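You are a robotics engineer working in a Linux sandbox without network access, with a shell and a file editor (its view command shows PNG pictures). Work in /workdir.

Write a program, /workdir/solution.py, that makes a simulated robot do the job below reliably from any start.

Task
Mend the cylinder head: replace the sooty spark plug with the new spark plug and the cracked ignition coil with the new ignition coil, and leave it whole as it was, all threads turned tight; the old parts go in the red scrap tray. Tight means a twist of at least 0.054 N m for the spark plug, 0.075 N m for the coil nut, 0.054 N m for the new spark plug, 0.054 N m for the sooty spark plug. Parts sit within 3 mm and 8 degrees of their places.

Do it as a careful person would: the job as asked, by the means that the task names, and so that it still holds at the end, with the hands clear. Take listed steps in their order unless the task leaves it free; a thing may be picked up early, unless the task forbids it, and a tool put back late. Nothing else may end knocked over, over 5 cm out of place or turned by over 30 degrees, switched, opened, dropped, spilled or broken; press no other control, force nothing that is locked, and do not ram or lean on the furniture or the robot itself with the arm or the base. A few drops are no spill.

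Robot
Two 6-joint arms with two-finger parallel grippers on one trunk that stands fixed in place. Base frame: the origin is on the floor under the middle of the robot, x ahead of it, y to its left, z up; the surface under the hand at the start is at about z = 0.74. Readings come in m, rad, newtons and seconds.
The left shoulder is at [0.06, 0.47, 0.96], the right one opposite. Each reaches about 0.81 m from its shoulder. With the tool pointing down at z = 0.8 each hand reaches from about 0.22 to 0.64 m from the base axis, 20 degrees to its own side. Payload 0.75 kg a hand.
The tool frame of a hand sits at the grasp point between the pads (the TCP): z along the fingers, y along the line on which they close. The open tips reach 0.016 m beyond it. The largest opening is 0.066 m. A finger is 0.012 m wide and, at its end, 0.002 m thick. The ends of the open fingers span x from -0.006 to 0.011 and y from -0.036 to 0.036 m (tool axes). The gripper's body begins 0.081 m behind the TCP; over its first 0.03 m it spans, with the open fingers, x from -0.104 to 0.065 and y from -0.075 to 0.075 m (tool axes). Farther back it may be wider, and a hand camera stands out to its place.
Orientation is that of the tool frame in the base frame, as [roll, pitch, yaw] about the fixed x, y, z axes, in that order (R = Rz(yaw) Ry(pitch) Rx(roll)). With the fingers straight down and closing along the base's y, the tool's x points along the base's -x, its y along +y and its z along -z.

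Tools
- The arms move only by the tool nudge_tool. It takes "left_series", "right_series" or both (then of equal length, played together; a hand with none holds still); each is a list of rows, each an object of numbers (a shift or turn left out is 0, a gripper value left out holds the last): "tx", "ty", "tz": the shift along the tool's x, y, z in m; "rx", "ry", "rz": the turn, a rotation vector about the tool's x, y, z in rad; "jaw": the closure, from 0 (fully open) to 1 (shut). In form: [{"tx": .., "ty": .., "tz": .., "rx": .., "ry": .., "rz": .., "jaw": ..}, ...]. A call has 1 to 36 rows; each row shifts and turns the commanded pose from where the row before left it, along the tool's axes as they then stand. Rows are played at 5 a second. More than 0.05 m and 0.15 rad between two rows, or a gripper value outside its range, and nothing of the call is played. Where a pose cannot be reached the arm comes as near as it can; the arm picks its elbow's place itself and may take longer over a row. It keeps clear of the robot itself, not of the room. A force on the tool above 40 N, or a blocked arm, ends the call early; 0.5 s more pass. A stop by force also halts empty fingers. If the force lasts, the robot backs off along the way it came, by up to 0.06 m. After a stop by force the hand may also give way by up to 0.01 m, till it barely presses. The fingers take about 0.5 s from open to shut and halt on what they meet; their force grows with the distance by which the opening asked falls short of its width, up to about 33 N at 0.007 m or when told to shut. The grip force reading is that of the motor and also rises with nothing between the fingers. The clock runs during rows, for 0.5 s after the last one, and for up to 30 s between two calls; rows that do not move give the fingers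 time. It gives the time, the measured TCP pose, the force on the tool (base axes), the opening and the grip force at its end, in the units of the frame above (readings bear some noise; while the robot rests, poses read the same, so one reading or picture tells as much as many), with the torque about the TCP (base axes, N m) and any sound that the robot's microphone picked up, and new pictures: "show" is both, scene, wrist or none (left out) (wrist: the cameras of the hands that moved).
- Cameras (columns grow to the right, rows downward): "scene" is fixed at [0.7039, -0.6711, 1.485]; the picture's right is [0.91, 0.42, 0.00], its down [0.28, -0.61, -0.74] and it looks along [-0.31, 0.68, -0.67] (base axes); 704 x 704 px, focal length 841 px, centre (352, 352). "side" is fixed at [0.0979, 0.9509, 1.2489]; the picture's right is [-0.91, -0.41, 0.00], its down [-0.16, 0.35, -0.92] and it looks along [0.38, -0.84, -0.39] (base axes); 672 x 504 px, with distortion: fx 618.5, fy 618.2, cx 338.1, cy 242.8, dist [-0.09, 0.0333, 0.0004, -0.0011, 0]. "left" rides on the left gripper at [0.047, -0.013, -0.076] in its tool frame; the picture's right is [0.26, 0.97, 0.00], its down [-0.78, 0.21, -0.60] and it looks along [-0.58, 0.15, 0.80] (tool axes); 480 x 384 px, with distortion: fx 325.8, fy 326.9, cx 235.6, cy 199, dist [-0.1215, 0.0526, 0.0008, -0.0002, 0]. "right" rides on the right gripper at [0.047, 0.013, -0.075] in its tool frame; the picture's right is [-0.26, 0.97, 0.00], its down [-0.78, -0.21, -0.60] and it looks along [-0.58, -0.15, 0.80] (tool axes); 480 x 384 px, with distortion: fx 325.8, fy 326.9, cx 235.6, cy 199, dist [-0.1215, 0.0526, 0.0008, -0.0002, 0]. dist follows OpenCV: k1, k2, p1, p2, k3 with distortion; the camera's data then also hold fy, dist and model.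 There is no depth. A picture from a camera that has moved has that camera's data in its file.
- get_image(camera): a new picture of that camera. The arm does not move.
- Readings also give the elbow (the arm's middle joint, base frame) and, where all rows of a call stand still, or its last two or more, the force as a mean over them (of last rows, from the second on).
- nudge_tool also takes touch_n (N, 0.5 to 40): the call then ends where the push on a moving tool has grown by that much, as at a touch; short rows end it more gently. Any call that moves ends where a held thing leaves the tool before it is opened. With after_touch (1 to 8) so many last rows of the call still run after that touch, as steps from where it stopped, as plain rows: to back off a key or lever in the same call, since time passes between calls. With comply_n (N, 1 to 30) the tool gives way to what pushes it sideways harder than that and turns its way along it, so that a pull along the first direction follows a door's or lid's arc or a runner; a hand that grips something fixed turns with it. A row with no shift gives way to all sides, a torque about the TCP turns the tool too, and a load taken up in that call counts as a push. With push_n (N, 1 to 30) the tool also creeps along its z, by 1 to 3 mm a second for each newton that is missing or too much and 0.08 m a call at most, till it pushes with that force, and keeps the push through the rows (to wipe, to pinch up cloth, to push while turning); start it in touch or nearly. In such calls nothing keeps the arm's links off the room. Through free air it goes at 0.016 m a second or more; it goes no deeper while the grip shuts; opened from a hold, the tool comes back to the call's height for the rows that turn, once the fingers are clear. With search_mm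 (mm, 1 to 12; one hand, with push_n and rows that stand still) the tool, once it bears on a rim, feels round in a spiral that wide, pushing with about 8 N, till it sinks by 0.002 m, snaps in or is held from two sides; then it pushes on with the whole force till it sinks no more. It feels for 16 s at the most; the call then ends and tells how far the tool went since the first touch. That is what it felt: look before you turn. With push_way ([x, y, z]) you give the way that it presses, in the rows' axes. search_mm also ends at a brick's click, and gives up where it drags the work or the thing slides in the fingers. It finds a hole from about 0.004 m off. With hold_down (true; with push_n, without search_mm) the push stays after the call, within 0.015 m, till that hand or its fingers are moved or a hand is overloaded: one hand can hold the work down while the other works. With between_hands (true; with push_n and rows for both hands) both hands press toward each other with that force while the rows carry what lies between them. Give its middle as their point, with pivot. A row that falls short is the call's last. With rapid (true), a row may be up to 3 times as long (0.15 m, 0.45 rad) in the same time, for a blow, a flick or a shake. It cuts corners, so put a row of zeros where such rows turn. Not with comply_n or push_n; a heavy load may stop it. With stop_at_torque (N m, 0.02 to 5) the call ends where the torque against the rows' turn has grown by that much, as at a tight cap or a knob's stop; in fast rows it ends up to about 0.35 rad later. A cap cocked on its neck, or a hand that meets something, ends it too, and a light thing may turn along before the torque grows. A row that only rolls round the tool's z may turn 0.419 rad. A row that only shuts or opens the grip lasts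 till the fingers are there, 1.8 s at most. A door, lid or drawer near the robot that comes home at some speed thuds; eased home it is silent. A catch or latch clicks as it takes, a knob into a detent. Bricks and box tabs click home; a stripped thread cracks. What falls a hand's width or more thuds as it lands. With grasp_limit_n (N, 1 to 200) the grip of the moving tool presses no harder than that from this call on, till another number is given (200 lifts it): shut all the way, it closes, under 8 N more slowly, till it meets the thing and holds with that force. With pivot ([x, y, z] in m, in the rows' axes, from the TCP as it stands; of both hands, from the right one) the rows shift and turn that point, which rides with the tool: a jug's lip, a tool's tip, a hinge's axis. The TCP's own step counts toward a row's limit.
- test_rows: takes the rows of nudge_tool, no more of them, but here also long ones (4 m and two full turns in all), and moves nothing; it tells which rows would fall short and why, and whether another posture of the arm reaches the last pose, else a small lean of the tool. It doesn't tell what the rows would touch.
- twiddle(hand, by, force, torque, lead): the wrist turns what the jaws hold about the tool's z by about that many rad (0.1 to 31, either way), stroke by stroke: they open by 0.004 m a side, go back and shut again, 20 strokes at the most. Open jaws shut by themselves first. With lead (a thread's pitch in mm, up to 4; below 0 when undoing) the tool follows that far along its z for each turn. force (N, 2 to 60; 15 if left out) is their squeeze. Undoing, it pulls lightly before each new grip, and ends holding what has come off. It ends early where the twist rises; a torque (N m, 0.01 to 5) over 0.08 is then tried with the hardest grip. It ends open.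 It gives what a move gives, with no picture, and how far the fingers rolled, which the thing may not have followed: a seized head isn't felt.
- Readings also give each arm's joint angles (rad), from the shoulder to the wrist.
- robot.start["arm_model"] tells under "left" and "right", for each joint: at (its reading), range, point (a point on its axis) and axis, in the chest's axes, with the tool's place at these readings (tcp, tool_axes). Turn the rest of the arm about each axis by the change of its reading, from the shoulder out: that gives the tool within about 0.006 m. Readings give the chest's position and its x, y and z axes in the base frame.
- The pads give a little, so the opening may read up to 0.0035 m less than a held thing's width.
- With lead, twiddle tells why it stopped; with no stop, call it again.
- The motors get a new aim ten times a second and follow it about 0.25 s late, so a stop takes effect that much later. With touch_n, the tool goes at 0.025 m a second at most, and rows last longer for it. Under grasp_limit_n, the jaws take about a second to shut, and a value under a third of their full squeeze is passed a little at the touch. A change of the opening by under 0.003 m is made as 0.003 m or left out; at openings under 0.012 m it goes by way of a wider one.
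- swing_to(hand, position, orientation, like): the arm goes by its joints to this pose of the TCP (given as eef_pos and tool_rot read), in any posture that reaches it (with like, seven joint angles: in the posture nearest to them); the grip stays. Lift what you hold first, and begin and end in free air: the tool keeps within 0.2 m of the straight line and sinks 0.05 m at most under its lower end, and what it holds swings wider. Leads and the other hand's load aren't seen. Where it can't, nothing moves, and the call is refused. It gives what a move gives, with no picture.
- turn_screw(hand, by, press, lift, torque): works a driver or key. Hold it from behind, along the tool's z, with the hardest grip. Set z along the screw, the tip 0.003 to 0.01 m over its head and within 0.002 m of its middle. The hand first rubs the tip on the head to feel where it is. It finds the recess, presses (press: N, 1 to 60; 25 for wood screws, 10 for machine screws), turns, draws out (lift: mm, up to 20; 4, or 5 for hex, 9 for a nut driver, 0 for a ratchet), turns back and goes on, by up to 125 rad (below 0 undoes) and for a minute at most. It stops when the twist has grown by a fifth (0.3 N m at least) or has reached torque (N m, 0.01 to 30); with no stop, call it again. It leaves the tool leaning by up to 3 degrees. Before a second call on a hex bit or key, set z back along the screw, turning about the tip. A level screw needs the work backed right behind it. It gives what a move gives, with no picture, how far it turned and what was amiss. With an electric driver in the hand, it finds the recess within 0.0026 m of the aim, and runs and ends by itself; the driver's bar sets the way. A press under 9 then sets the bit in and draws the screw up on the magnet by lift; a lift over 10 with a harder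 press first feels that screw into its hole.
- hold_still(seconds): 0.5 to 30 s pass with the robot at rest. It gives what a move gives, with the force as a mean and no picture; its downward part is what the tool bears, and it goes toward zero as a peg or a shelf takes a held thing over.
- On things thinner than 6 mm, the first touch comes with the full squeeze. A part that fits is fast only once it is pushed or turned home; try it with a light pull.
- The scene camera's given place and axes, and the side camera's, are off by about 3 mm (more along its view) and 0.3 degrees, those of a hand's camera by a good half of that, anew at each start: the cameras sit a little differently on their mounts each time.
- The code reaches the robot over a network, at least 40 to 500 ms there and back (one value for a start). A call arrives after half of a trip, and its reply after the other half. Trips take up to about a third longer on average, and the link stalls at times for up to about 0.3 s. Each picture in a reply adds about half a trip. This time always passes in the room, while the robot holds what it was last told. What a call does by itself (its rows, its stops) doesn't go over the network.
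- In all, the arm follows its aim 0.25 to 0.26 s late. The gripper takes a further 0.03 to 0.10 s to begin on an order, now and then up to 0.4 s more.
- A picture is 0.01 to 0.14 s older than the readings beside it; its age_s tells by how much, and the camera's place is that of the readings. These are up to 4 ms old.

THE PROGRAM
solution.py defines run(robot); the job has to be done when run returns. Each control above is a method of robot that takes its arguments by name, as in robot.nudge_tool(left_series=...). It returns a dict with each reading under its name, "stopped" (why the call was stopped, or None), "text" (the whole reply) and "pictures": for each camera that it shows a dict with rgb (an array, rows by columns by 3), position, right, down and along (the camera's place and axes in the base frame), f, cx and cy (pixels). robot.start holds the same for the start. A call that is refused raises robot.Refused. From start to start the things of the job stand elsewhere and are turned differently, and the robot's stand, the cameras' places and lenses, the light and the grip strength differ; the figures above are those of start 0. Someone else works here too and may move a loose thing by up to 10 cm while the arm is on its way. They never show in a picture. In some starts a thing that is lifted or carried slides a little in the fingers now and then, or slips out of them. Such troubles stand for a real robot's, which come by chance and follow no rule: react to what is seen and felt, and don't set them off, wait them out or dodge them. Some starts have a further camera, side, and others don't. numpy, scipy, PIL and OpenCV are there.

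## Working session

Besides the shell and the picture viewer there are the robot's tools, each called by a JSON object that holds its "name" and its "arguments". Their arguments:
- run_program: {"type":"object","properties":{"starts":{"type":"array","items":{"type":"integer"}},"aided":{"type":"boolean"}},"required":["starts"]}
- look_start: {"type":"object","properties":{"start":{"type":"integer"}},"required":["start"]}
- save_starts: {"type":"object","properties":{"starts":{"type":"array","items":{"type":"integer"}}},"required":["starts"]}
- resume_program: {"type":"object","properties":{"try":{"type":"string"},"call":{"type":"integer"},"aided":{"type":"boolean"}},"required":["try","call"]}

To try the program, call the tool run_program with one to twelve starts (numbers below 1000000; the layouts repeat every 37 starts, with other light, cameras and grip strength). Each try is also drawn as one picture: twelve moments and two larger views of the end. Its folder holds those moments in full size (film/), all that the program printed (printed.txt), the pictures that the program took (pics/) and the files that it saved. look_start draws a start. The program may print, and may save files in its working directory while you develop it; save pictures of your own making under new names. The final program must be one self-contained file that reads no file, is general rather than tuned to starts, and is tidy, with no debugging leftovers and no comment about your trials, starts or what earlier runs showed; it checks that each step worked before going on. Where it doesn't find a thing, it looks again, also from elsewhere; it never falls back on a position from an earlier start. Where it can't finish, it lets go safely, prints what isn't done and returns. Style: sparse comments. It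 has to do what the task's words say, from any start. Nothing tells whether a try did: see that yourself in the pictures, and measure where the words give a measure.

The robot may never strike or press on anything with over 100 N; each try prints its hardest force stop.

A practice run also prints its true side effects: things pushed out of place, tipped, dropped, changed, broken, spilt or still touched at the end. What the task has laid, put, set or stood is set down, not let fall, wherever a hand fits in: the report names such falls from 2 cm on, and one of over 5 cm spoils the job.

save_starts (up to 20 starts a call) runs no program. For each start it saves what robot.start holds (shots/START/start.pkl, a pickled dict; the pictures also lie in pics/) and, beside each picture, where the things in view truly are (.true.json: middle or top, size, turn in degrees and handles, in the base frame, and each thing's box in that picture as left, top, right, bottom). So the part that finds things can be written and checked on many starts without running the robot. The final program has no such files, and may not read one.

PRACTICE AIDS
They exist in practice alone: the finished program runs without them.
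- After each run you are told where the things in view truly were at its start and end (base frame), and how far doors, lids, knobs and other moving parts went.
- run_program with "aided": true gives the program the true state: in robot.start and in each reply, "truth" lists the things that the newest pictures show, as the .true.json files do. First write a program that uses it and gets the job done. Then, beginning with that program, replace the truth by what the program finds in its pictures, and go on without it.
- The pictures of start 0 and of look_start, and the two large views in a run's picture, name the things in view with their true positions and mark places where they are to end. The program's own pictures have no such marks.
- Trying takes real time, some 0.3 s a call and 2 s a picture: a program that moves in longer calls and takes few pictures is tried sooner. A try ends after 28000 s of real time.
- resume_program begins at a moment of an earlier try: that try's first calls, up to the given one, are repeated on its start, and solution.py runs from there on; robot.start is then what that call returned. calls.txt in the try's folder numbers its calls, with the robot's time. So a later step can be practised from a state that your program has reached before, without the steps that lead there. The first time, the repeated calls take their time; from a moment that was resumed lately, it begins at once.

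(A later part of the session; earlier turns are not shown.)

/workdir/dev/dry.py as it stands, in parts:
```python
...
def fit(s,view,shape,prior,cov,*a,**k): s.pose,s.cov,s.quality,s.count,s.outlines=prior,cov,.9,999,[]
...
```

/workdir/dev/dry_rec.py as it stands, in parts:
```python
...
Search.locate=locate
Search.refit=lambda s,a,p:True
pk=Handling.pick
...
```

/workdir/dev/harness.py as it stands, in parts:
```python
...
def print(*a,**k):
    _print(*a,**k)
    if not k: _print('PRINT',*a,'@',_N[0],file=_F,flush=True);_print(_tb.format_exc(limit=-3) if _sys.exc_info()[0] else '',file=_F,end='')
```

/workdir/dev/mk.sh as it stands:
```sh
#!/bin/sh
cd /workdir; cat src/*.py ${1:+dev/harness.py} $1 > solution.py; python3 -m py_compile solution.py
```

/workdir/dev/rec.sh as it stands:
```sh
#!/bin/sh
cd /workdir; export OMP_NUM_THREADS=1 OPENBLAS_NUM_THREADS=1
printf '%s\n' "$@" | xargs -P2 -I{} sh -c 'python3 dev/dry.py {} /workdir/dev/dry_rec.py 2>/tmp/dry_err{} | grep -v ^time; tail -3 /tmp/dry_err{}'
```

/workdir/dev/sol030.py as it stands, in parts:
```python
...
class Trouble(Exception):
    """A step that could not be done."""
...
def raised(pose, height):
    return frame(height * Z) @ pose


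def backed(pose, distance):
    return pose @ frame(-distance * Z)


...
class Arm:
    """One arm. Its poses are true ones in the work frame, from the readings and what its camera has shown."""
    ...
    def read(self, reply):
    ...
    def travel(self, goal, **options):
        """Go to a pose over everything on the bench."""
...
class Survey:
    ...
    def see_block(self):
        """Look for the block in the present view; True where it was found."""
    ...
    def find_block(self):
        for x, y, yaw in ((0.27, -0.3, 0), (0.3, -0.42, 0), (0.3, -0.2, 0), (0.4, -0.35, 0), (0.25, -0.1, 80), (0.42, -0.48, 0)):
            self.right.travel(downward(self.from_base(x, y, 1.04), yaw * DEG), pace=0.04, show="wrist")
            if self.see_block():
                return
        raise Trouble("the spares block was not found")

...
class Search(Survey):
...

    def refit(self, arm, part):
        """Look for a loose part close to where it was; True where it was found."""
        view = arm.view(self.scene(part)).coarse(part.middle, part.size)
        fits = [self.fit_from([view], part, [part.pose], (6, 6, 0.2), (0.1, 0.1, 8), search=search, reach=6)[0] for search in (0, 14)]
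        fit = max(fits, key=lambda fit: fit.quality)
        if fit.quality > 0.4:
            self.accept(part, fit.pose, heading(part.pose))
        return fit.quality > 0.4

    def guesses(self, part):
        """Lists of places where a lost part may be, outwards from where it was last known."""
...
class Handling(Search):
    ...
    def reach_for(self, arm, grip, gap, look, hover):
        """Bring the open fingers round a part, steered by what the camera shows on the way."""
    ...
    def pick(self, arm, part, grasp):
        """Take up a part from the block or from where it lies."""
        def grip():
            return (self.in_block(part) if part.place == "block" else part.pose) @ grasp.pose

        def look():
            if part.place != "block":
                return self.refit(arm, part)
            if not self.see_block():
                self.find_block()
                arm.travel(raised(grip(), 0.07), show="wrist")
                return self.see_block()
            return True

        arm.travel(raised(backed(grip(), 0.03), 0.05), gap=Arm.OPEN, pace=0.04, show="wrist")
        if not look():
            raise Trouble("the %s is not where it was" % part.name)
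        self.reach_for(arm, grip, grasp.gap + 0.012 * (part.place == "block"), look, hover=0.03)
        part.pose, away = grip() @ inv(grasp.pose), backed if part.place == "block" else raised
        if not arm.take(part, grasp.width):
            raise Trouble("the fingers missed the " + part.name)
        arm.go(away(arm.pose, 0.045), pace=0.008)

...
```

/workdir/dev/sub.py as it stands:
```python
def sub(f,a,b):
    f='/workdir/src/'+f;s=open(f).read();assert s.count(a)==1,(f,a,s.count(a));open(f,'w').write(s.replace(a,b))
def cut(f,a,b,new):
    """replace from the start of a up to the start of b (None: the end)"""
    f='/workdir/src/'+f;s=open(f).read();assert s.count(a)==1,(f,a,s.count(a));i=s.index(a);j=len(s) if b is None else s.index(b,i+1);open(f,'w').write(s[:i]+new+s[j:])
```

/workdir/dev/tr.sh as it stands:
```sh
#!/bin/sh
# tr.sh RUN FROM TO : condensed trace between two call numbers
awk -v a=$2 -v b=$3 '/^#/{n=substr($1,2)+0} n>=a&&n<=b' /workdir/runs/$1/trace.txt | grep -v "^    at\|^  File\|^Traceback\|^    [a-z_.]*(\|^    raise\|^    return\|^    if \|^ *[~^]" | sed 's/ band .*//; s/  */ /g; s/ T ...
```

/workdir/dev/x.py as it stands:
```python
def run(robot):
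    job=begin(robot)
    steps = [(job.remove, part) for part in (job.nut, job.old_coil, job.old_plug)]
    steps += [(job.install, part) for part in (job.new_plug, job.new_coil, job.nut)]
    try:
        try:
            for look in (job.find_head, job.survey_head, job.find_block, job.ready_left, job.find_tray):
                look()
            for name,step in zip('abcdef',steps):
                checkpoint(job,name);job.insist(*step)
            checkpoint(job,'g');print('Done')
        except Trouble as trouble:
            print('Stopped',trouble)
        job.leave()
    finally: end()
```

View /workdir/dev/m.png

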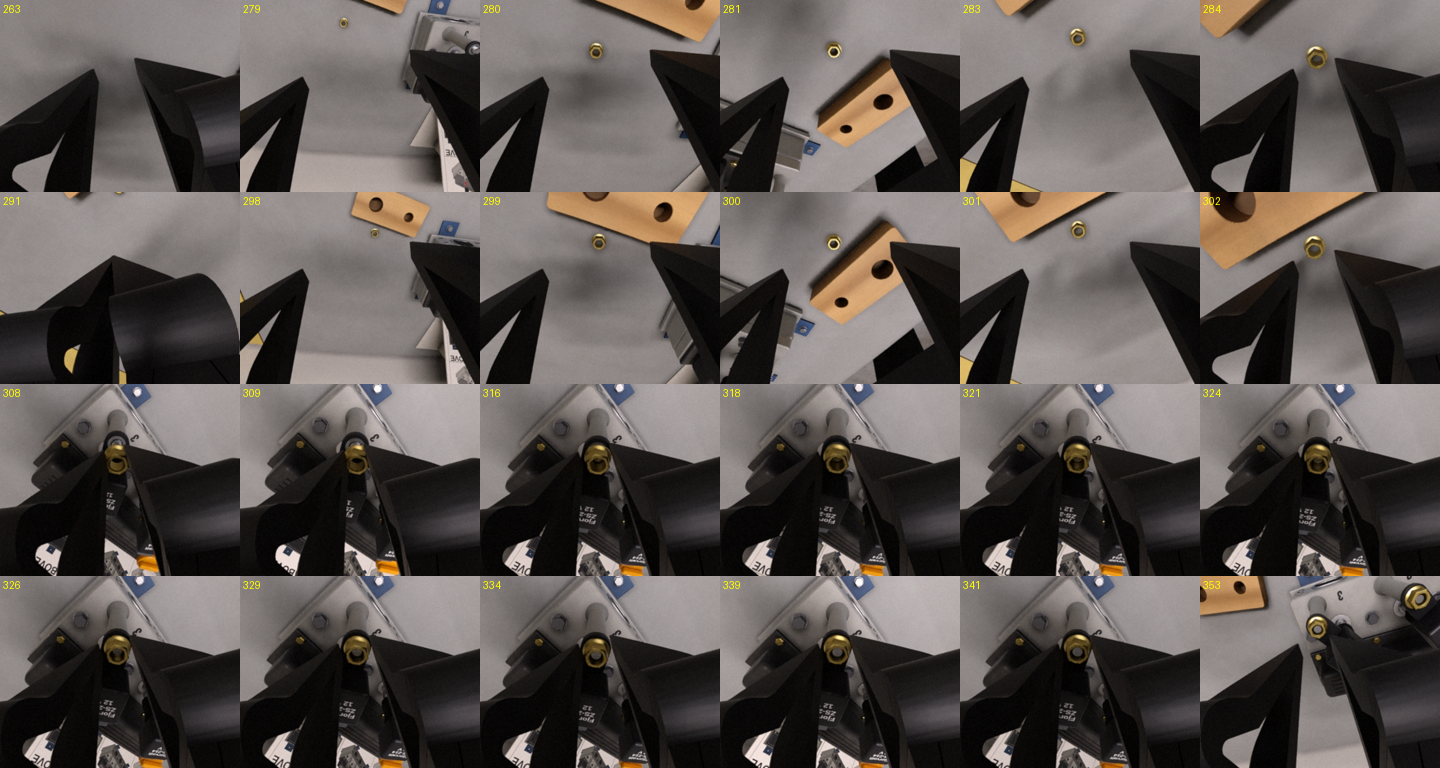

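{"name": "run_program", "arguments": {"starts": [7049,7050,7051,7052,7053,7054,7055,7056,7057,7058,7059,7060]}}

```text
start 7049: the program ran to its end; ended at 798 s after 305 calls; force stops 0; side effects: none; picture: runs/031_start7049/film.png
truly, at the start (base frame, m): cylinder head middle [0.405, -0.055, 0.814], turned -90.0 degrees; spark plug middle [0.383, 0.027, 0.834], turned -90.0 degrees; ignition coil middle [0.378, 0.024, 0.871], turned -90.0 degrees; coil nut middle [0.352, 0.005, 0.886], turned -90.0 degrees; spark plug middle [0.383, -0.055, 0.834], turned -90.0 degrees; ignition coil middle [0.378, -0.058, 0.871], turned -90.0 degrees; coil nut middle [0.352, -0.077, 0.886], turned -90.0 degrees; new spark plug middle [0.337, -0.318, 0.781], turned -114.0 degrees; new ignition coil middle [0.305, -0.377, 0.778], turned -114.0 degrees; coil nut middle [0.352, -0.159, 0.886], turned -90.0 degrees; sooty spark plug middle [0.383, -0.137, 0.834], turned -90.0 degrees; cracked ignition coil middle [0.378, -0.14, 0.871], turned -90.0 degrees; red scrap tray top [0.34, 0.225, 0.744], turned -90.0 degrees; red scrap tray middle [0.34, 0.225, 0.755], turned -90.0 degrees; spares block middle [0.322, -0.351, 0.754], turned -114.0 degrees; leaflet middle [0.587, 0.293, 0.873], turned -79.0 degrees
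truly, at the end (base frame, m): cylinder head middle [0.405, -0.055, 0.814], turned -90.0 degrees; spark plug middle [0.383, 0.027, 0.834], turned -90.0 degrees; ignition coil middle [0.378, 0.024, 0.871], turned -90.0 degrees; coil nut middle [0.352, 0.005, 0.886], turned -90.0 degrees; spark plug middle [0.383, -0.055, 0.834], turned -90.0 degrees; ignition coil middle [0.378, -0.058, 0.871], turned -90.0 degrees; coil nut middle [0.352, -0.077, 0.886], turned -90.0 degrees; new spark plug middle [0.383, -0.137, 0.834], turned -68.0 degrees; new ignition coil middle [0.378, -0.14, 0.871], turned -89.0 degrees; coil nut middle [0.352, -0.159, 0.886], turned -60.0 degrees; sooty spark plug middle [0.341, 0.19, 0.751], turned 46.0 degrees; cracked ignition coil middle [0.34, 0.263, 0.76], turned -127.0 degrees; red scrap tray top [0.34, 0.225, 0.744], turned -90.0 degrees; spares block middle [0.322, -0.351, 0.754], turned -114.0 degrees; leaflet middle [0.587, 0.293, 0.873], turned -79.0 degrees; red scrap tray middle [0.34, 0.225, 0.755], turned -90.0 degrees
Done: the new spark plug and coil are fitted, the threads are tight, and the old parts lie in the tray.

start 7050: the program ran to its end; ended at 755 s after 312 calls; force stops 0; side effects: none; picture: runs/031_start7050/film.png
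truly, at the start (base frame, m): cylinder head middle [0.405, -0.055, 0.814], turned -90.0 degrees; spark plug middle [0.383, 0.027, 0.834], turned -90.0 degrees; ignition coil middle [0.378, 0.024, 0.871], turned -90.0 degrees; coil nut middle [0.352, 0.005, 0.886], turned -90.0 degrees; spark plug middle [0.383, -0.055, 0.834], turned -90.0 degrees; ignition coil middle [0.378, -0.058, 0.871], turned -90.0 degrees; coil nut middle [0.352, -0.077, 0.886], turned -90.0 degrees; new spark plug middle [0.387, -0.237, 0.781], turned -77.0 degrees; new ignition coil middle [0.396, -0.303, 0.778], turned -77.0 degrees; coil nut middle [0.352, -0.159, 0.886], turned -90.0 degrees; sooty spark plug middle [0.383, -0.137, 0.834], turned -90.0 degrees; cracked ignition coil middle [0.378, -0.14, 0.871], turned -90.0 degrees; red scrap tray top [0.34, 0.225, 0.744], turned -90.0 degrees; red scrap tray middle [0.34, 0.225, 0.755], turned -90.0 degrees; spares block middle [0.394, -0.272, 0.754], turned -77.0 degrees; leaflet middle [0.622, 0.136, 0.873], turned -81.0 degrees
truly, at the end (base frame, m): cylinder head middle [0.405, -0.055, 0.814], turned -90.0 degrees; spark plug middle [0.383, 0.027, 0.834], turned -90.0 degrees; ignition coil middle [0.378, 0.024, 0.871], turned -90.0 degrees; coil nut middle [0.352, 0.005, 0.886], turned -90.0 degrees; spark plug middle [0.383, -0.055, 0.834], turned -90.0 degrees; ignition coil middle [0.378, -0.058, 0.871], turned -90.0 degrees; coil nut middle [0.352, -0.077, 0.886], turned -90.0 degrees; new spark plug middle [0.383, -0.137, 0.834], turned -31.0 degrees; new ignition coil middle [0.378, -0.14, 0.871], turned -90.0 degrees; coil nut middle [0.352, -0.159, 0.886], turned -54.0 degrees; sooty spark plug middle [0.34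, 0.19, 0.751], turned 45.0 degrees; cracked ignition coil middle [0.342, 0.261, 0.76], turned -127.0 degrees; red scrap tray top [0.34, 0.225, 0.744], turned -90.0 degrees; spares block middle [0.393, -0.274, 0.754], turned -78.0 degrees; red scrap tray middle [0.34, 0.225, 0.755], turned -90.0 degrees
Mishap: the cracked ignition coil slipped out of the fingers
Done: the new spark plug and coil are fitted, the threads are tight, and the old parts lie in the tray.

start 7051: the program ran to its end; ended at 715 s after 277 calls; force stops 0; side effects: none; picture: runs/031_start7051/film.png
truly, at the start (base frame, m): cylinder head middle [0.405, -0.055, 0.814], turned -90.0 degrees; spark plug middle [0.383, 0.027, 0.834], turned -90.0 degrees; ignition coil middle [0.378, 0.024, 0.871], turned -90.0 degrees; coil nut middle [0.352, 0.005, 0.886], turned -90.0 degrees; spark plug middle [0.383, -0.055, 0.834], turned -90.0 degrees; ignition coil middle [0.378, -0.058, 0.871], turned -90.0 degrees; coil nut middle [0.352, -0.077, 0.886], turned -90.0 degrees; new spark plug middle [0.433, -0.245, 0.781], turned -95.0 degrees; new ignition coil middle [0.423, -0.311, 0.778], turned -95.0 degrees; coil nut middle [0.352, -0.159, 0.886], turned -90.0 degrees; sooty spark plug middle [0.383, -0.137, 0.834], turned -90.0 degrees; cracked ignition coil middle [0.378, -0.14, 0.871], turned -90.0 degrees; red scrap tray top [0.34, 0.225, 0.744], turned -90.0 degrees; red scrap tray middle [0.34, 0.225, 0.755], turned -90.0 degrees; spares block middle [0.43, -0.281, 0.754], turned -95.0 degrees; leaflet middle [0.629, 0.258, 0.873], turned -90.0 degrees
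truly, at the end (base frame, m): cylinder head middle [0.405, -0.055, 0.814], turned -90.0 degrees; spark plug middle [0.383, 0.027, 0.834], turned -90.0 degrees; ignition coil middle [0.378, 0.024, 0.871], turned -90.0 degrees; coil nut middle [0.352, 0.005, 0.886], turned -90.0 degrees; spark plug middle [0.383, -0.055, 0.834], turned -90.0 degrees; ignition coil middle [0.378, -0.058, 0.871], turned -90.0 degrees; coil nut middle [0.352, -0.077, 0.886], turned -90.0 degrees; new spark plug middle [0.383, -0.137, 0.834], turned -49.0 degrees; new ignition coil middle [0.378, -0.14, 0.871], turned -90.0 degrees; coil nut middle [0.352, -0.159, 0.886], turned -58.0 degrees; sooty spark plug middle [0.344, 0.19, 0.751], turned 45.0 degrees; cracked ignition coil middle [0.34, 0.266, 0.76], turned -125.0 degrees; red scrap tray top [0.34, 0.225, 0.744], turned -90.0 degrees; spares block middle [0.429, -0.281, 0.754], turned -95.0 degrees; red scrap tray middle [0.34, 0.225, 0.755], turned -90.0 degrees; leaflet middle [0.629, 0.258, 0.873], turned -90.0 degrees
Done: the new spark plug and coil are fitted, the threads are tight, and the old parts lie in the tray.

start 7052: the program ran to its end; ended at 786 s after 302 calls; force stops 1, the hardest at 40 N; side effects: none; picture: runs/031_start7052/film.png
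truly, at the start (base frame, m): cylinder head middle [0.405, -0.105, 0.814], turned -90.0 degrees; spark plug middle [0.383, -0.023, 0.834], turned -90.0 degrees; ignition coil middle [0.378, -0.026, 0.871], turned -90.0 degrees; coil nut middle [0.352, -0.045, 0.886], turned -90.0 degrees; spark plug middle [0.383, -0.105, 0.834], turned -90.0 degrees; ignition coil middle [0.378, -0.108, 0.871], turned -90.0 degrees; coil nut middle [0.352, -0.127, 0.886], turned -90.0 degrees; new spark plug middle [0.329, -0.334, 0.781], turned -69.0 degrees; new ignition coil middle [0.349, -0.398, 0.778], turned -69.0 degrees; coil nut middle [0.352, -0.209, 0.886], turned -90.0 degrees; sooty spark plug middle [0.383, -0.187, 0.834], turned -90.0 degrees; cracked ignition coil middle [0.378, -0.19, 0.871], turned -90.0 degrees; red scrap tray top [0.34, 0.175, 0.744], turned -90.0 degrees; spares block middle [0.342, -0.368, 0.754], turned -69.0 degrees; red scrap tray middle [0.34, 0.175, 0.755], turned -90.0 degrees; leaflet middle [0.599, 0.184, 0.873], turned -74.0 degrees
truly, at the end (base frame, m): cylinder head middle [0.405, -0.105, 0.814], turned -90.0 degrees; spark plug middle [0.383, -0.023, 0.834], turned -90.0 degrees; ignition coil middle [0.378, -0.026, 0.871], turned -90.0 degrees; coil nut middle [0.352, -0.045, 0.886], turned -90.0 degrees; spark plug middle [0.383, -0.105, 0.834], turned -90.0 degrees; ignition coil middle [0.378, -0.108, 0.871], turned -90.0 degrees; coil nut middle [0.352, -0.127, 0.886], turned -90.0 degrees; new spark plug middle [0.383, -0.187, 0.834], turned -32.0 degrees; new ignition coil middle [0.378, -0.19, 0.871], turned -89.0 degrees; coil nut middle [0.352, -0.209, 0.886], turned -62.0 degrees; sooty spark plug middle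 [0.346, 0.149, 0.751], turned 44.0 degrees; cracked ignition coil middle [0.34, 0.213, 0.76], turned -133.0 degrees; red scrap tray top [0.34, 0.175, 0.744], turned -90.0 degrees; spares block middle [0.341, -0.368, 0.754], turned -68.0 degrees; red scrap tray middle [0.34, 0.175, 0.755], turned -90.0 degrees; leaflet middle [0.599, 0.184, 0.873], turned -74.0 degrees
Mishap: the fingers missed the coil nut
Done: the new spark plug and coil are fitted, the threads are tight, and the old parts lie in the tray.

start 7053: the program ran to its end; ended at 866 s after 327 calls; force stops 0; side effects: none; picture: runs/031_start7053/film.png
truly, at the start (base frame, m): cylinder head middle [0.505, -0.055, 0.814], turned -90.0 degrees; spark plug middle [0.483, 0.027, 0.834], turned -90.0 degrees; ignition coil middle [0.478, 0.024, 0.871], turned -90.0 degrees; coil nut middle [0.452, 0.005, 0.886], turned -90.0 degrees; spark plug middle [0.483, -0.055, 0.834], turned -90.0 degrees; ignition coil middle [0.478, -0.058, 0.871], turned -90.0 degrees; coil nut middle [0.452, -0.077, 0.886], turned -90.0 degrees; new spark plug middle [0.331, -0.17, 0.781], turned -98.0 degrees; new ignition coil middle [0.317, -0.235, 0.778], turned -98.0 degrees; coil nut middle [0.452, -0.159, 0.886], turned -90.0 degrees; sooty spark plug middle [0.483, -0.137, 0.834], turned -90.0 degrees; cracked ignition coil middle [0.478, -0.14, 0.871], turned -90.0 degrees; red scrap tray top [0.44, 0.225, 0.744], turned -90.0 degrees; spares block middle [0.326, -0.206, 0.754], turned -98.0 degrees; red scrap tray middle [0.44, 0.225, 0.755], turned -90.0 degrees
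truly, at the end (base frame, m): cylinder head middle [0.505, -0.055, 0.814], turned -90.0 degrees; spark plug middle [0.483, 0.027, 0.834], turned -90.0 degrees; ignition coil middle [0.478, 0.024, 0.871], turned -90.0 degrees; coil nut middle [0.452, 0.005, 0.886], turned -90.0 degrees; spark plug middle [0.483, -0.055, 0.834], turned -90.0 degrees; ignition coil middle [0.478, -0.058, 0.871], turned -90.0 degrees; coil nut middle [0.452, -0.077, 0.886], turned -90.0 degrees; new spark plug middle [0.483, -0.137, 0.834], turned -75.0 degrees; new ignition coil middle [0.478, -0.14, 0.871], turned -89.0 degrees; coil nut middle [0.452, -0.159, 0.886], turned -63.0 degrees; sooty spark plug middle [0.442, 0.189, 0.751], turned 39.0 degrees; cracked ignition coil middle [0.44, 0.26, 0.76], turned -119.0 degrees; red scrap tray top [0.44, 0.225, 0.744], turned -90.0 degrees; spares block middle [0.324, -0.208, 0.754], turned -97.0 degrees; red scrap tray middle [0.44, 0.225, 0.755], turned -90.0 degrees
Mishap: the cracked ignition coil slipped out of the fingers
Done: the new spark plug and coil are fitted, the threads are tight, and the old parts lie in the tray.

start 7054: the program ran to its end; ended at 739 s after 294 calls; force stops 0; side effects: none; picture: runs/031_start7054/film.png
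truly, at the start (base frame, m): cylinder head middle [0.455, -0.005, 0.814], turned -90.0 degrees; spark plug middle [0.433, 0.077, 0.834], turned -90.0 degrees; ignition coil middle [0.428, 0.074, 0.871], turned -90.0 degrees; coil nut middle [0.402, 0.055, 0.886], turned -90.0 degrees; spark plug middle [0.433, -0.005, 0.834], turned -90.0 degrees; ignition coil middle [0.428, -0.008, 0.871], turned -90.0 degrees; coil nut middle [0.402, -0.027, 0.886], turned -90.0 degrees; new spark plug middle [0.42, -0.241, 0.781], turned -62.0 degrees; new ignition coil middle [0.447, -0.303, 0.778], turned -62.0 degrees; coil nut middle [0.402, -0.109, 0.886], turned -90.0 degrees; sooty spark plug middle [0.433, -0.087, 0.834], turned -90.0 degrees; cracked ignition coil middle [0.428, -0.09, 0.871], turned -90.0 degrees; red scrap tray top [0.39, 0.275, 0.744], turned -90.0 degrees; red scrap tray middle [0.39, 0.275, 0.755], turned -90.0 degrees; spares block middle [0.437, -0.273, 0.754], turned -62.0 degrees; leaflet middle [0.662, 0.243, 0.873], turned -81.0 degrees
truly, at the end (base frame, m): cylinder head middle [0.455, -0.005, 0.814], turned -90.0 degrees; spark plug middle [0.433, 0.077, 0.834], turned -90.0 degrees; ignition coil middle [0.428, 0.074, 0.871], turned -90.0 degrees; coil nut middle [0.402, 0.055, 0.886], turned -90.0 degrees; spark plug middle [0.433, -0.005, 0.834], turned -90.0 degrees; ignition coil middle [0.428, -0.008, 0.871], turned -90.0 degrees; coil nut middle [0.402, -0.027, 0.886], turned -90.0 degrees; new spark plug middle [0.433, -0.087, 0.834], turned -15.0 degrees; new ignition coil middle [0.428, -0.09, 0.871], turned -90.0 degrees; coil nut middle [0.402, -0.109, 0.886], turned -62.0 degrees; sooty spark plug middle [0.389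, 0.237, 0.751], turned 40.0 degrees; cracked ignition coil middle [0.392, 0.312, 0.76], turned -115.0 degrees; red scrap tray top [0.39, 0.275, 0.744], turned -90.0 degrees; red scrap tray middle [0.39, 0.275, 0.755], turned -90.0 degrees; spares block middle [0.436, -0.274, 0.754], turned -62.0 degrees; leaflet middle [0.662, 0.243, 0.873], turned -81.0 degrees
Done: the new spark plug and coil are fitted, the threads are tight, and the old parts lie in the tray.

start 7055: the program ran to its end; ended at 687 s after 277 calls; force stops 0; side effects: none; picture: runs/031_start7055/film.png
truly, at the start (base frame, m): cylinder head middle [0.405, -0.055, 0.814], turned -90.0 degrees; spark plug middle [0.383, 0.027, 0.834], turned -90.0 degrees; ignition coil middle [0.378, 0.024, 0.871], turned -90.0 degrees; coil nut middle [0.352, 0.005, 0.886], turned -90.0 degrees; spark plug middle [0.383, -0.055, 0.834], turned -90.0 degrees; ignition coil middle [0.378, -0.058, 0.871], turned -90.0 degrees; coil nut middle [0.352, -0.077, 0.886], turned -90.0 degrees; new spark plug middle [0.363, -0.315, 0.781], turned -57.0 degrees; new ignition coil middle [0.394, -0.374, 0.778], turned -57.0 degrees; coil nut middle [0.352, -0.159, 0.886], turned -90.0 degrees; sooty spark plug middle [0.383, -0.137, 0.834], turned -90.0 degrees; cracked ignition coil middle [0.378, -0.14, 0.871], turned -90.0 degrees; red scrap tray top [0.34, 0.225, 0.744], turned -90.0 degrees; red scrap tray middle [0.34, 0.225, 0.755], turned -90.0 degrees; spares block middle [0.382, -0.346, 0.754], turned -57.0 degrees; leaflet middle [0.642, 0.315, 0.873], turned -91.0 degrees
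truly, at the end (base frame, m): cylinder head middle [0.405, -0.055, 0.814], turned -90.0 degrees; spark plug middle [0.383, 0.027, 0.834], turned -90.0 degrees; ignition coil middle [0.378, 0.024, 0.871], turned -90.0 degrees; coil nut middle [0.352, 0.005, 0.886], turned -90.0 degrees; spark plug middle [0.383, -0.055, 0.834], turned -90.0 degrees; ignition coil middle [0.378, -0.058, 0.871], turned -90.0 degrees; coil nut middle [0.352, -0.077, 0.886], turned -90.0 degrees; new spark plug middle [0.383, -0.137, 0.834], turned -11.0 degrees; new ignition coil middle [0.378, -0.14, 0.871], turned -90.0 degrees; coil nut middle [0.352, -0.159, 0.886], turned -62.0 degrees; sooty spark plug middle [0.343, 0.189, 0.751], turned 47.0 degrees; cracked ignition coil middle [0.344, 0.263, 0.76], turned -126.0 degrees; red scrap tray top [0.34, 0.225, 0.744], turned -90.0 degrees; spares block middle [0.379, -0.346, 0.754], turned -58.0 degrees; red scrap tray middle [0.34, 0.225, 0.755], turned -90.0 degrees; leaflet middle [0.642, 0.315, 0.873], turned -91.0 degrees
Done: the new spark plug and coil are fitted, the threads are tight, and the old parts lie in the tray.

start 7056: the program ran to its end; ended at 881 s after 299 calls; force stops 0; side effects: none; picture: runs/031_start7056/film.png
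truly, at the start (base frame, m): cylinder head middle [0.505, -0.155, 0.814], turned -90.0 degrees; spark plug middle [0.483, -0.073, 0.834], turned -90.0 degrees; ignition coil middle [0.478, -0.076, 0.871], turned -90.0 degrees; coil nut middle [0.452, -0.095, 0.886], turned -90.0 degrees; spark plug middle [0.483, -0.155, 0.834], turned -90.0 degrees; ignition coil middle [0.478, -0.158, 0.871], turned -90.0 degrees; coil nut middle [0.452, -0.177, 0.886], turned -90.0 degrees; new spark plug middle [0.358, -0.245, 0.781], turned -102.0 degrees; new ignition coil middle [0.34, -0.309, 0.778], turned -102.0 degrees; coil nut middle [0.452, -0.259, 0.886], turned -90.0 degrees; sooty spark plug middle [0.483, -0.237, 0.834], turned -90.0 degrees; cracked ignition coil middle [0.478, -0.24, 0.871], turned -90.0 degrees; red scrap tray top [0.44, 0.125, 0.744], turned -90.0 degrees; spares block middle [0.351, -0.28, 0.754], turned -102.0 degrees; red scrap tray middle [0.44, 0.125, 0.755], turned -90.0 degrees
truly, at the end (base frame, m): cylinder head middle [0.505, -0.155, 0.814], turned -90.0 degrees; spark plug middle [0.483, -0.073, 0.834], turned -90.0 degrees; ignition coil middle [0.478, -0.076, 0.871], turned -90.0 degrees; coil nut middle [0.452, -0.095, 0.886], turned -90.0 degrees; spark plug middle [0.483, -0.155, 0.834], turned -90.0 degrees; ignition coil middle [0.478, -0.158, 0.871], turned -90.0 degrees; coil nut middle [0.452, -0.177, 0.886], turned -90.0 degrees; new spark plug middle [0.483, -0.237, 0.834], turned -49.0 degrees; new ignition coil middle [0.478, -0.24, 0.871], turned -89.0 degrees; coil nut middle [0.452, -0.259, 0.886], turned -62.0 degrees; sooty spark plug middle [0.445, 0.097, 0.751], turned 45.0 degrees; cracked ignition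 coil middle [0.439, 0.169, 0.76], turned -130.0 degrees; red scrap tray top [0.44, 0.125, 0.744], turned -90.0 degrees; spares block middle [0.347, -0.283, 0.754], turned -102.0 degrees
Mishap: the new spark plug slipped out of the fingers
Done: the new spark plug and coil are fitted, the threads are tight, and the old parts lie in the tray.

start 7057: the program ran to its end; ended at 787 s after 291 calls; force stops 0; side effects: none; picture: runs/031_start7057/film.png
truly, at the start (base frame, m): cylinder head middle [0.405, -0.055, 0.814], turned -90.0 degrees; spark plug middle [0.383, 0.027, 0.834], turned -90.0 degrees; ignition coil middle [0.378, 0.024, 0.871], turned -90.0 degrees; coil nut middle [0.352, 0.005, 0.886], turned -90.0 degrees; spark plug middle [0.383, -0.055, 0.834], turned -90.0 degrees; ignition coil middle [0.378, -0.058, 0.871], turned -90.0 degrees; coil nut middle [0.352, -0.077, 0.886], turned -90.0 degrees; new spark plug middle [0.494, -0.269, 0.781], turned -128.0 degrees; new ignition coil middle [0.45, -0.319, 0.778], turned -128.0 degrees; coil nut middle [0.352, -0.159, 0.886], turned -90.0 degrees; sooty spark plug middle [0.383, -0.137, 0.834], turned -90.0 degrees; cracked ignition coil middle [0.378, -0.14, 0.871], turned -90.0 degrees; red scrap tray top [0.34, 0.225, 0.744], turned -90.0 degrees; red scrap tray middle [0.34, 0.225, 0.755], turned -90.0 degrees; spares block middle [0.472, -0.298, 0.754], turned -128.0 degrees; leaflet middle [0.625, 0.177, 0.873], turned -79.0 degrees
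truly, at the end (base frame, m): cylinder head middle [0.405, -0.055, 0.814], turned -90.0 degrees; spark plug middle [0.383, 0.027, 0.834], turned -90.0 degrees; ignition coil middle [0.378, 0.024, 0.871], turned -90.0 degrees; coil nut middle [0.352, 0.005, 0.886], turned -90.0 degrees; spark plug middle [0.383, -0.055, 0.834], turned -90.0 degrees; ignition coil middle [0.378, -0.058, 0.871], turned -90.0 degrees; coil nut middle [0.352, -0.077, 0.886], turned -90.0 degrees; new spark plug middle [0.383, -0.137, 0.834], turned -81.0 degrees; new ignition coil middle [0.378, -0.14, 0.871], turned -90.0 degrees; coil nut middle [0.352, -0.159, 0.886], turned 2.0 degrees; sooty spark plug middle [0.344, 0.189, 0.751], turned 47.0 degrees; cracked ignition coil middle [0.345, 0.262, 0.76], turned -126.0 degrees; red scrap tray top [0.34, 0.225, 0.744], turned -90.0 degrees; spares block middle [0.471, -0.298, 0.754], turned -128.0 degrees; red scrap tray middle [0.34, 0.225, 0.755], turned -90.0 degrees
Done: the new spark plug and coil are fitted, the threads are tight, and the old parts lie in the tray.

start 7058: the program ran to its end; ended at 724 s after 289 calls; force stops 0; side effects: none; picture: runs/031_start7058/film.png
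truly, at the start (base frame, m): cylinder head middle [0.505, -0.055, 0.814], turned -90.0 degrees; spark plug middle [0.483, 0.027, 0.834], turned -90.0 degrees; ignition coil middle [0.478, 0.024, 0.871], turned -90.0 degrees; coil nut middle [0.452, 0.005, 0.886], turned -90.0 degrees; spark plug middle [0.483, -0.055, 0.834], turned -90.0 degrees; ignition coil middle [0.478, -0.058, 0.871], turned -90.0 degrees; coil nut middle [0.452, -0.077, 0.886], turned -90.0 degrees; new spark plug middle [0.412, -0.259, 0.781], turned -66.0 degrees; new ignition coil middle [0.434, -0.322, 0.778], turned -66.0 degrees; coil nut middle [0.452, -0.159, 0.886], turned -90.0 degrees; sooty spark plug middle [0.483, -0.137, 0.834], turned -90.0 degrees; cracked ignition coil middle [0.478, -0.14, 0.871], turned -90.0 degrees; red scrap tray top [0.44, 0.225, 0.744], turned -90.0 degrees; spares block middle [0.426, -0.292, 0.754], turned -66.0 degrees; red scrap tray middle [0.44, 0.225, 0.755], turned -90.0 degrees
truly, at the end (base frame, m): cylinder head middle [0.505, -0.055, 0.814], turned -90.0 degrees; spark plug middle [0.483, 0.027, 0.834], turned -90.0 degrees; ignition coil middle [0.478, 0.024, 0.871], turned -90.0 degrees; coil nut middle [0.452, 0.005, 0.886], turned -90.0 degrees; spark plug middle [0.483, -0.055, 0.834], turned -90.0 degrees; ignition coil middle [0.478, -0.058, 0.871], turned -90.0 degrees; coil nut middle [0.452, -0.077, 0.886], turned -90.0 degrees; new spark plug middle [0.483, -0.137, 0.834], turned -32.0 degrees; new ignition coil middle [0.478, -0.14, 0.871], turned -90.0 degrees; coil nut middle [0.452, -0.159, 0.886], turned -62.0 degrees; sooty spark plug middle [0.44, 0.194, 0.751], turned 53.0 degrees; cracked ignition coil middle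 [0.437, 0.263, 0.76], turned -120.0 degrees; red scrap tray top [0.44, 0.225, 0.744], turned -90.0 degrees; spares block middle [0.423, -0.294, 0.754], turned -66.0 degrees; red scrap tray middle [0.44, 0.225, 0.755], turned -90.0 degrees
Done: the new spark plug and coil are fitted, the threads are tight, and the old parts lie in the tray.

start 7059: the program ran to its end; ended at 793 s after 291 calls; force stops 0; side effects: none; picture: runs/031_start7059/film.png
truly, at the start (base frame, m): cylinder head middle [0.455, -0.055, 0.814], turned -90.0 degrees; spark plug middle [0.433, 0.027, 0.834], turned -90.0 degrees; ignition coil middle [0.428, 0.024, 0.871], turned -90.0 degrees; coil nut middle [0.402, 0.005, 0.886], turned -90.0 degrees; spark plug middle [0.433, -0.055, 0.834], turned -90.0 degrees; ignition coil middle [0.428, -0.058, 0.871], turned -90.0 degrees; coil nut middle [0.402, -0.077, 0.886], turned -90.0 degrees; new spark plug middle [0.42, -0.316, 0.781], turned -50.0 degrees; new ignition coil middle [0.459, -0.371, 0.778], turned -50.0 degrees; coil nut middle [0.402, -0.159, 0.886], turned -90.0 degrees; sooty spark plug middle [0.433, -0.137, 0.834], turned -90.0 degrees; cracked ignition coil middle [0.428, -0.14, 0.871], turned -90.0 degrees; red scrap tray top [0.39, 0.225, 0.744], turned -90.0 degrees; red scrap tray middle [0.39, 0.225, 0.755], turned -90.0 degrees; spares block middle [0.443, -0.344, 0.754], turned -50.0 degrees
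truly, at the end (base frame, m): cylinder head middle [0.455, -0.055, 0.814], turned -90.0 degrees; spark plug middle [0.433, 0.027, 0.834], turned -90.0 degrees; ignition coil middle [0.428, 0.024, 0.871], turned -90.0 degrees; coil nut middle [0.402, 0.005, 0.886], turned -90.0 degrees; spark plug middle [0.433, -0.055, 0.834], turned -90.0 degrees; ignition coil middle [0.428, -0.058, 0.871], turned -90.0 degrees; coil nut middle [0.402, -0.077, 0.886], turned -90.0 degrees; new spark plug middle [0.433, -0.137, 0.834], turned -7.0 degrees; new ignition coil middle [0.428, -0.14, 0.871], turned -90.0 degrees; coil nut middle [0.402, -0.159, 0.886], turned -62.0 degrees; sooty spark plug middle [0.392, 0.19, 0.751], turned 52.0 degrees; cracked ignition coil middle [0.392, 0.261, 0.76], turned -123.0 degrees; red scrap tray top [0.39, 0.225, 0.744], turned -90.0 degrees; spares block middle [0.443, -0.344, 0.754], turned -50.0 degrees; red scrap tray middle [0.39, 0.225, 0.755], turned -90.0 degrees
Done: the new spark plug and coil are fitted, the threads are tight, and the old parts lie in the tray.

start 7060: the program ran to its end; ended at 736 s after 314 calls; force stops 0; side effects: none; picture: runs/031_start7060/film.png
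truly, at the start (base frame, m): cylinder head middle [0.455, -0.005, 0.814], turned -90.0 degrees; spark plug middle [0.433, 0.077, 0.834], turned -90.0 degrees; ignition coil middle [0.428, 0.074, 0.871], turned -90.0 degrees; coil nut middle [0.402, 0.055, 0.886], turned -90.0 degrees; spark plug middle [0.433, -0.005, 0.834], turned -90.0 degrees; ignition coil middle [0.428, -0.008, 0.871], turned -90.0 degrees; coil nut middle [0.402, -0.027, 0.886], turned -90.0 degrees; new spark plug middle [0.465, -0.247, 0.781], turned -113.0 degrees; new ignition coil middle [0.434, -0.307, 0.778], turned -113.0 degrees; coil nut middle [0.402, -0.109, 0.886], turned -90.0 degrees; sooty spark plug middle [0.433, -0.087, 0.834], turned -90.0 degrees; cracked ignition coil middle [0.428, -0.09, 0.871], turned -90.0 degrees; red scrap tray top [0.39, 0.275, 0.744], turned -90.0 degrees; red scrap tray middle [0.39, 0.275, 0.755], turned -90.0 degrees; spares block middle [0.45, -0.28, 0.754], turned -113.0 degrees; leaflet middle [0.665, 0.21, 0.873], turned -82.0 degrees
truly, at the end (base frame, m): cylinder head middle [0.455, -0.005, 0.814], turned -90.0 degrees; spark plug middle [0.433, 0.077, 0.834], turned -90.0 degrees; ignition coil middle [0.428, 0.074, 0.871], turned -90.0 degrees; coil nut middle [0.402, 0.055, 0.886], turned -90.0 degrees; spark plug middle [0.433, -0.005, 0.834], turned -90.0 degrees; ignition coil middle [0.428, -0.008, 0.871], turned -90.0 degrees; coil nut middle [0.402, -0.027, 0.886], turned -90.0 degrees; new spark plug middle [0.433, -0.087, 0.834], turned -61.0 degrees; new ignition coil middle [0.428, -0.09, 0.871], turned -90.0 degrees; coil nut middle [0.402, -0.109, 0.886], turned -3.0 degrees; sooty spark plug middle [0.39,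 0.235, 0.751], turned 54.0 degrees; cracked ignition coil middle [0.391, 0.314, 0.76], turned -116.0 degrees; red scrap tray top [0.39, 0.275, 0.744], turned -90.0 degrees; red scrap tray middle [0.39, 0.275, 0.755], turned -90.0 degrees; spares block middle [0.449, -0.281, 0.754], turned -113.0 degrees
Done: the new spark plug and coil are fitted, the threads are tight, and the old parts lie in the tray.
```

```bash
cd /workdir && grep -l "fingers missed" runs/02*/trace.txt; for f in $(grep -l "fingers missed" runs/02[2-4]*/trace.txt); do n=$(grep "PRINT Mishap: the fingers missed" $f | head -1 | sed 's/.*@ //'); sh dev/tr.sh $(basename $(dirname $f)) $((n-7)) $((n+1)) 250; done
python3 - <<'E'
import glob,re,collections
Q=collections.defaultdict(list)
for f in sorted(glob.glob('/workdir/runs/02[0-9]*/trace.txt')):
    who=None;qs=[];name=None
    def flush():
        if who=='reach_for' and qs: Q[name].append((max(qs),f.split('/')[3][:13]+'#'+n))
    for l in open(f):
        if l.startswith('#'):
            flush();p=l.split();n=p[0][1:];who=p[3] if len(p)>3 else None;qs=[]
        elif 'fit_from1' in l:
            m=re.search(r'fit_from1 (.{8,9}) \[.* q([0-9.]+)',l)
            if m: name=m.group(1);qs.append(float(m.group(2)))
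    flush()
for k,v in Q.items(): v.sort();print(k,len(v),v[:6])
E
```

```text
runs/020_start402/trace.txt
runs/020_start502/trace.txt
runs/023_start612/trace.txt

#243 635s R reach_for g25.4 F[ 1 0 -1] CN<-42,-272,5 y68 t0> | fit_from1 coil nut [[ 39.7 -271.2 5.3] t0 q0.00 n107] | fit_from1 coil nut [[ 39.7 -271.2 5.3] t0 q0.00 n107]
#244 637s R reach_for g25.4 F[ 2 -1 -1]
#245 639s R reach_for g25.4 F[ 1 -1 -1] | trim 2 miss [ 0.4 0.5 -0.7] 0.3
#246 641s R reach_for g25.4 F[-1 -1 0]
#247 643s R reach_for g25.4 F[0 0 0]
#248 645s R reach_for g25.4 F[ 0 1 -1]
#249 646s R reach_for g25.4 F[2 0 0] | trim 3 miss [-0.1 -0.2 1. ] 0.2
#250 647s R pick g0.0 F[ 1 0 -1] |PRINT Mishap: the fingers missed the coil nut @ 250 |<run_path>.Trouble: the fingers missed the coil nut
#251 649s L recover g37.0 F[1 0 0]

sooty spa 12 [(0.56, '029_start774#148'), (0.59, '020_start406#322'), (0.68, '020_start502#254'), (0.68, '020_start502#255'), (0.69, '020_start501#326'), (0.69, '020_start502#256')]
new ignit 17 [(0.4, '020_start401#479'), (0.4, '020_start401#480'), (0.71, '020_start502#655'), (0.78, '029_start745#377'), (0.8, '029_start745#403'), (0.82, '020_start400#457')]
coil nut 76 [(0.0, '020_start402#431'), (0.0, '023_start612#243'), (0.27, '020_start501#107'), (0.42, '029_start774#435'), (0.43, '029_start745#68'), (0.5, '029_start745#94')]
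cracked i 2 [(0.66, '020_start402#101'), (0.67, '020_start401#83')]
new spark 6 [(0.42, '020_start501#373'), (0.55, '029_start766#235'), (0.55, '029_start766#271'), (0.56, '029_start774#269'), (0.58, '020_start501#396'), (0.62, '029_start774#231')]
```

```bash
cd /workdir && python3 - <<'E'
exec(open('dev/sub.py').read())
sub('e_search.py','''    def refit(self, arm, part):
        """Look for a loose part close to where it was; True where it was found."""
''','''    def refit(self, arm, part, least=0.4):
        """Look for a loose part close to where it was; True where it shows at least so well."""
''')
sub('e_search.py','''        return fit.quality > 0.4

    def guesses''','''        return fit.quality > least

    def guesses''')
cut('f_handling.py','''        def look():
            if part.place != "block":''','''        self.reach_for(arm, grip, grasp.gap + 0.012''','''        def look(least=0.15):
            if part.place == "block":
                if self.see_block():
                    return
                self.find_block()
                arm.travel(raised(grip(), 0.07), show="wrist")
            if not (self.see_block() if part.place == "block" else self.refit(arm, part, least)):
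                raise Trouble("the %s is not where it was" % part.name)

        arm.travel(raised(backed(grip(), 0.03), 0.05), gap=Arm.OPEN, pace=0.04, show="wrist")
        look(0.4)
''')
E
sh dev/mk.sh dev/x.py; sh dev/dr.sh 0 28; N=5 sh dev/rec.sh 3 23 | cut -c1-150; sh dev/mk.sh; diff dev/sol030.py solution.py; cp solution.py dev/sol032.py; cp -r src dev/src032
```

```text
== 28       1 Done;      1 time 497.79999999998824; 
== 0       1 Done;      1 time 497.7999999999882; 
    if not (self.see_block() if part.place == "block" else self.refit(arm, part, least)):
                                                           ~~~~~~~~~~^^^^^^^^^^^^^^^^^^
TypeError: <lambda>() takes 3 positional arguments but 4 were given
    if not (self.see_block() if part.place == "block" else self.refit(arm, part, least)):
                                                           ~~~~~~~~~~^^^^^^^^^^^^^^^^^^
TypeError: <lambda>() takes 3 positional arguments but 4 were given
1281,1282c1281,1282
<     def refit(self, arm, part):
<         """Look for a loose part close to where it was; True where it was found."""
---
>     def refit(self, arm, part, least=0.4):
>         """Look for a loose part close to where it was; True where it shows at least so well."""
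1288c1288
<         return fit.quality > 0.4
---
>         return fit.quality > least
1496,1499c1496,1499
<         def look():
<             if part.place != "block":
<                 return self.refit(arm, part)
<             if not self.see_block():
---
>         def look(least=0.15):
>             if part.place == "block":
>                 if self.see_block():
>                     return
1502,1503c1502,1503
<                 return self.see_block()
<             return True
---
>             if not (self.see_block() if part.place == "block" else self.refit(arm, part, least)):
>                 raise Trouble("the %s is not where it was" % part.name)
1506,1507c1506
<         if not look():
<             raise Trouble("the %s is not where it was" % part.name)
---
>         look(0.4)
```

```bash
cd /workdir && sed -i 's/Search.refit=lambda s,a,p:True/Search.refit=lambda s,a,p,l=0:True/' dev/dry_rec.py && sh dev/mk.sh dev/x.py && N=5 sh dev/rec.sh 3 23 | cut -c1-150; sh dev/mk.sh; cmp solution.py dev/sol032.py && echo clean
```

```text
3 coil nut [0.29, -0.3] gap10 t103 R t102 R t0 R ok cpu5 sim92
3 cracked i [0.29, -0.08] gap28 t68 L ok cpu3 sim54
3 sooty spa [0.31, 0.07] gap39 t0 L ok cpu6 sim49
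3 new spark [0.4, -0.24] gap24 t0 R ok cpu1 sim25
3 new ignit [0.45, -0.28] gap53 t68 R t0 R ok cpu3 sim71
23 coil nut [0.5, -0.21] gap7 t180 R t102 R t0 R ok cpu6 sim100
23 cracked i [0.37, 0.01] gap3 t87 L ok cpu2 sim51
23 sooty spa [0.41, -0.31] gap61 t0 R ok cpu151 sim60
23 new spark [0.39, -0.3] gap47 t0 R ok cpu1 sim24
23 new ignit [0.49, -0.25] gap31 t180 R t68 R t0 R ok cpu6 sim91
clean
```

{"name": "run_program", "arguments": {"starts": [7029,7052]}}

```text
start 7029: the program ran to its end; ended at 674 s after 275 calls; force stops 0; side effects: none; picture: runs/032_start7029/film.png
truly, at the start (base frame, m): cylinder head middle [0.455, -0.005, 0.814], turned -90.0 degrees; spark plug middle [0.433, 0.077, 0.834], turned -90.0 degrees; ignition coil middle [0.428, 0.074, 0.871], turned -90.0 degrees; coil nut middle [0.402, 0.055, 0.886], turned -90.0 degrees; spark plug middle [0.433, -0.005, 0.834], turned -90.0 degrees; ignition coil middle [0.428, -0.008, 0.871], turned -90.0 degrees; coil nut middle [0.402, -0.027, 0.886], turned -90.0 degrees; new spark plug middle [0.353, -0.206, 0.781], turned -104.0 degrees; new ignition coil middle [0.333, -0.27, 0.778], turned -104.0 degrees; coil nut middle [0.402, -0.109, 0.886], turned -90.0 degrees; sooty spark plug middle [0.433, -0.087, 0.834], turned -90.0 degrees; cracked ignition coil middle [0.428, -0.09, 0.871], turned -90.0 degrees; red scrap tray top [0.39, 0.275, 0.744], turned -90.0 degrees; red scrap tray middle [0.39, 0.275, 0.755], turned -90.0 degrees; spares block middle [0.345, -0.241, 0.754], turned -104.0 degrees; leaflet middle [0.701, 0.164, 0.873], turned -95.0 degrees
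truly, at the end (base frame, m): cylinder head middle [0.455, -0.005, 0.814], turned -90.0 degrees; spark plug middle [0.433, 0.077, 0.834], turned -90.0 degrees; ignition coil middle [0.428, 0.074, 0.871], turned -90.0 degrees; coil nut middle [0.402, 0.055, 0.886], turned -90.0 degrees; spark plug middle [0.433, -0.005, 0.834], turned -90.0 degrees; ignition coil middle [0.428, -0.008, 0.871], turned -90.0 degrees; coil nut middle [0.402, -0.027, 0.886], turned -90.0 degrees; new spark plug middle [0.433, -0.087, 0.834], turned -57.0 degrees; new ignition coil middle [0.428, -0.09, 0.871], turned -89.0 degrees; coil nut middle [0.402, -0.109, 0.886], turned -62.0 degrees; sooty spark plug middle [0.388, 0.235, 0.751], turned 41.0 degrees; cracked ignition coil middle [0.39, 0.312, 0.76], turned -116.0 degrees; red scrap tray top [0.39, 0.275, 0.744], turned -90.0 degrees; spares block middle [0.343, -0.242, 0.754], turned -103.0 degrees; red scrap tray middle [0.39, 0.275, 0.755], turned -90.0 degrees
Done: the new spark plug and coil are fitted, the threads are tight, and the old parts lie in the tray.

start 7052: the program ran to its end; ended at 757 s after 302 calls; force stops 0; side effects: none; picture: runs/032_start7052/film.png
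truly, at the start (base frame, m): cylinder head middle [0.405, -0.105, 0.814], turned -90.0 degrees; spark plug middle [0.383, -0.023, 0.834], turned -90.0 degrees; ignition coil middle [0.378, -0.026, 0.871], turned -90.0 degrees; coil nut middle [0.352, -0.045, 0.886], turned -90.0 degrees; spark plug middle [0.383, -0.105, 0.834], turned -90.0 degrees; ignition coil middle [0.378, -0.108, 0.871], turned -90.0 degrees; coil nut middle [0.352, -0.127, 0.886], turned -90.0 degrees; new spark plug middle [0.329, -0.334, 0.781], turned -69.0 degrees; new ignition coil middle [0.349, -0.398, 0.778], turned -69.0 degrees; coil nut middle [0.352, -0.209, 0.886], turned -90.0 degrees; sooty spark plug middle [0.383, -0.187, 0.834], turned -90.0 degrees; cracked ignition coil middle [0.378, -0.19, 0.871], turned -90.0 degrees; red scrap tray top [0.34, 0.175, 0.744], turned -90.0 degrees; spares block middle [0.342, -0.368, 0.754], turned -69.0 degrees; red scrap tray middle [0.34, 0.175, 0.755], turned -90.0 degrees; leaflet middle [0.599, 0.184, 0.873], turned -74.0 degrees
truly, at the end (base frame, m): cylinder head middle [0.405, -0.105, 0.814], turned -90.0 degrees; spark plug middle [0.383, -0.023, 0.834], turned -90.0 degrees; ignition coil middle [0.378, -0.026, 0.871], turned -90.0 degrees; coil nut middle [0.352, -0.045, 0.886], turned -90.0 degrees; spark plug middle [0.383, -0.105, 0.834], turned -90.0 degrees; ignition coil middle [0.378, -0.108, 0.871], turned -90.0 degrees; coil nut middle [0.352, -0.127, 0.886], turned -90.0 degrees; new spark plug middle [0.383, -0.187, 0.834], turned -33.0 degrees; new ignition coil middle [0.378, -0.19, 0.871], turned -89.0 degrees; coil nut middle [0.352, -0.209, 0.886], turned -58.0 degrees; sooty spark plug middle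 [0.34, 0.141, 0.751], turned 40.0 degrees; cracked ignition coil middle [0.341, 0.213, 0.76], turned -133.0 degrees; red scrap tray top [0.34, 0.175, 0.744], turned -90.0 degrees; spares block middle [0.342, -0.368, 0.754], turned -69.0 degrees; red scrap tray middle [0.34, 0.175, 0.755], turned -90.0 degrees; leaflet middle [0.599, 0.184, 0.873], turned -74.0 degrees
Done: the new spark plug and coil are fitted, the threads are tight, and the old parts lie in the tray.
```

```bash
cd /workdir && cmp solution.py dev/sol032.py && echo clean; grep -c "truth\|open(\|pickle\|imwrite" solution.py; ls runs | tail -3
```

```text
clean
0
031_start7060
032_start7029
032_start7052
```

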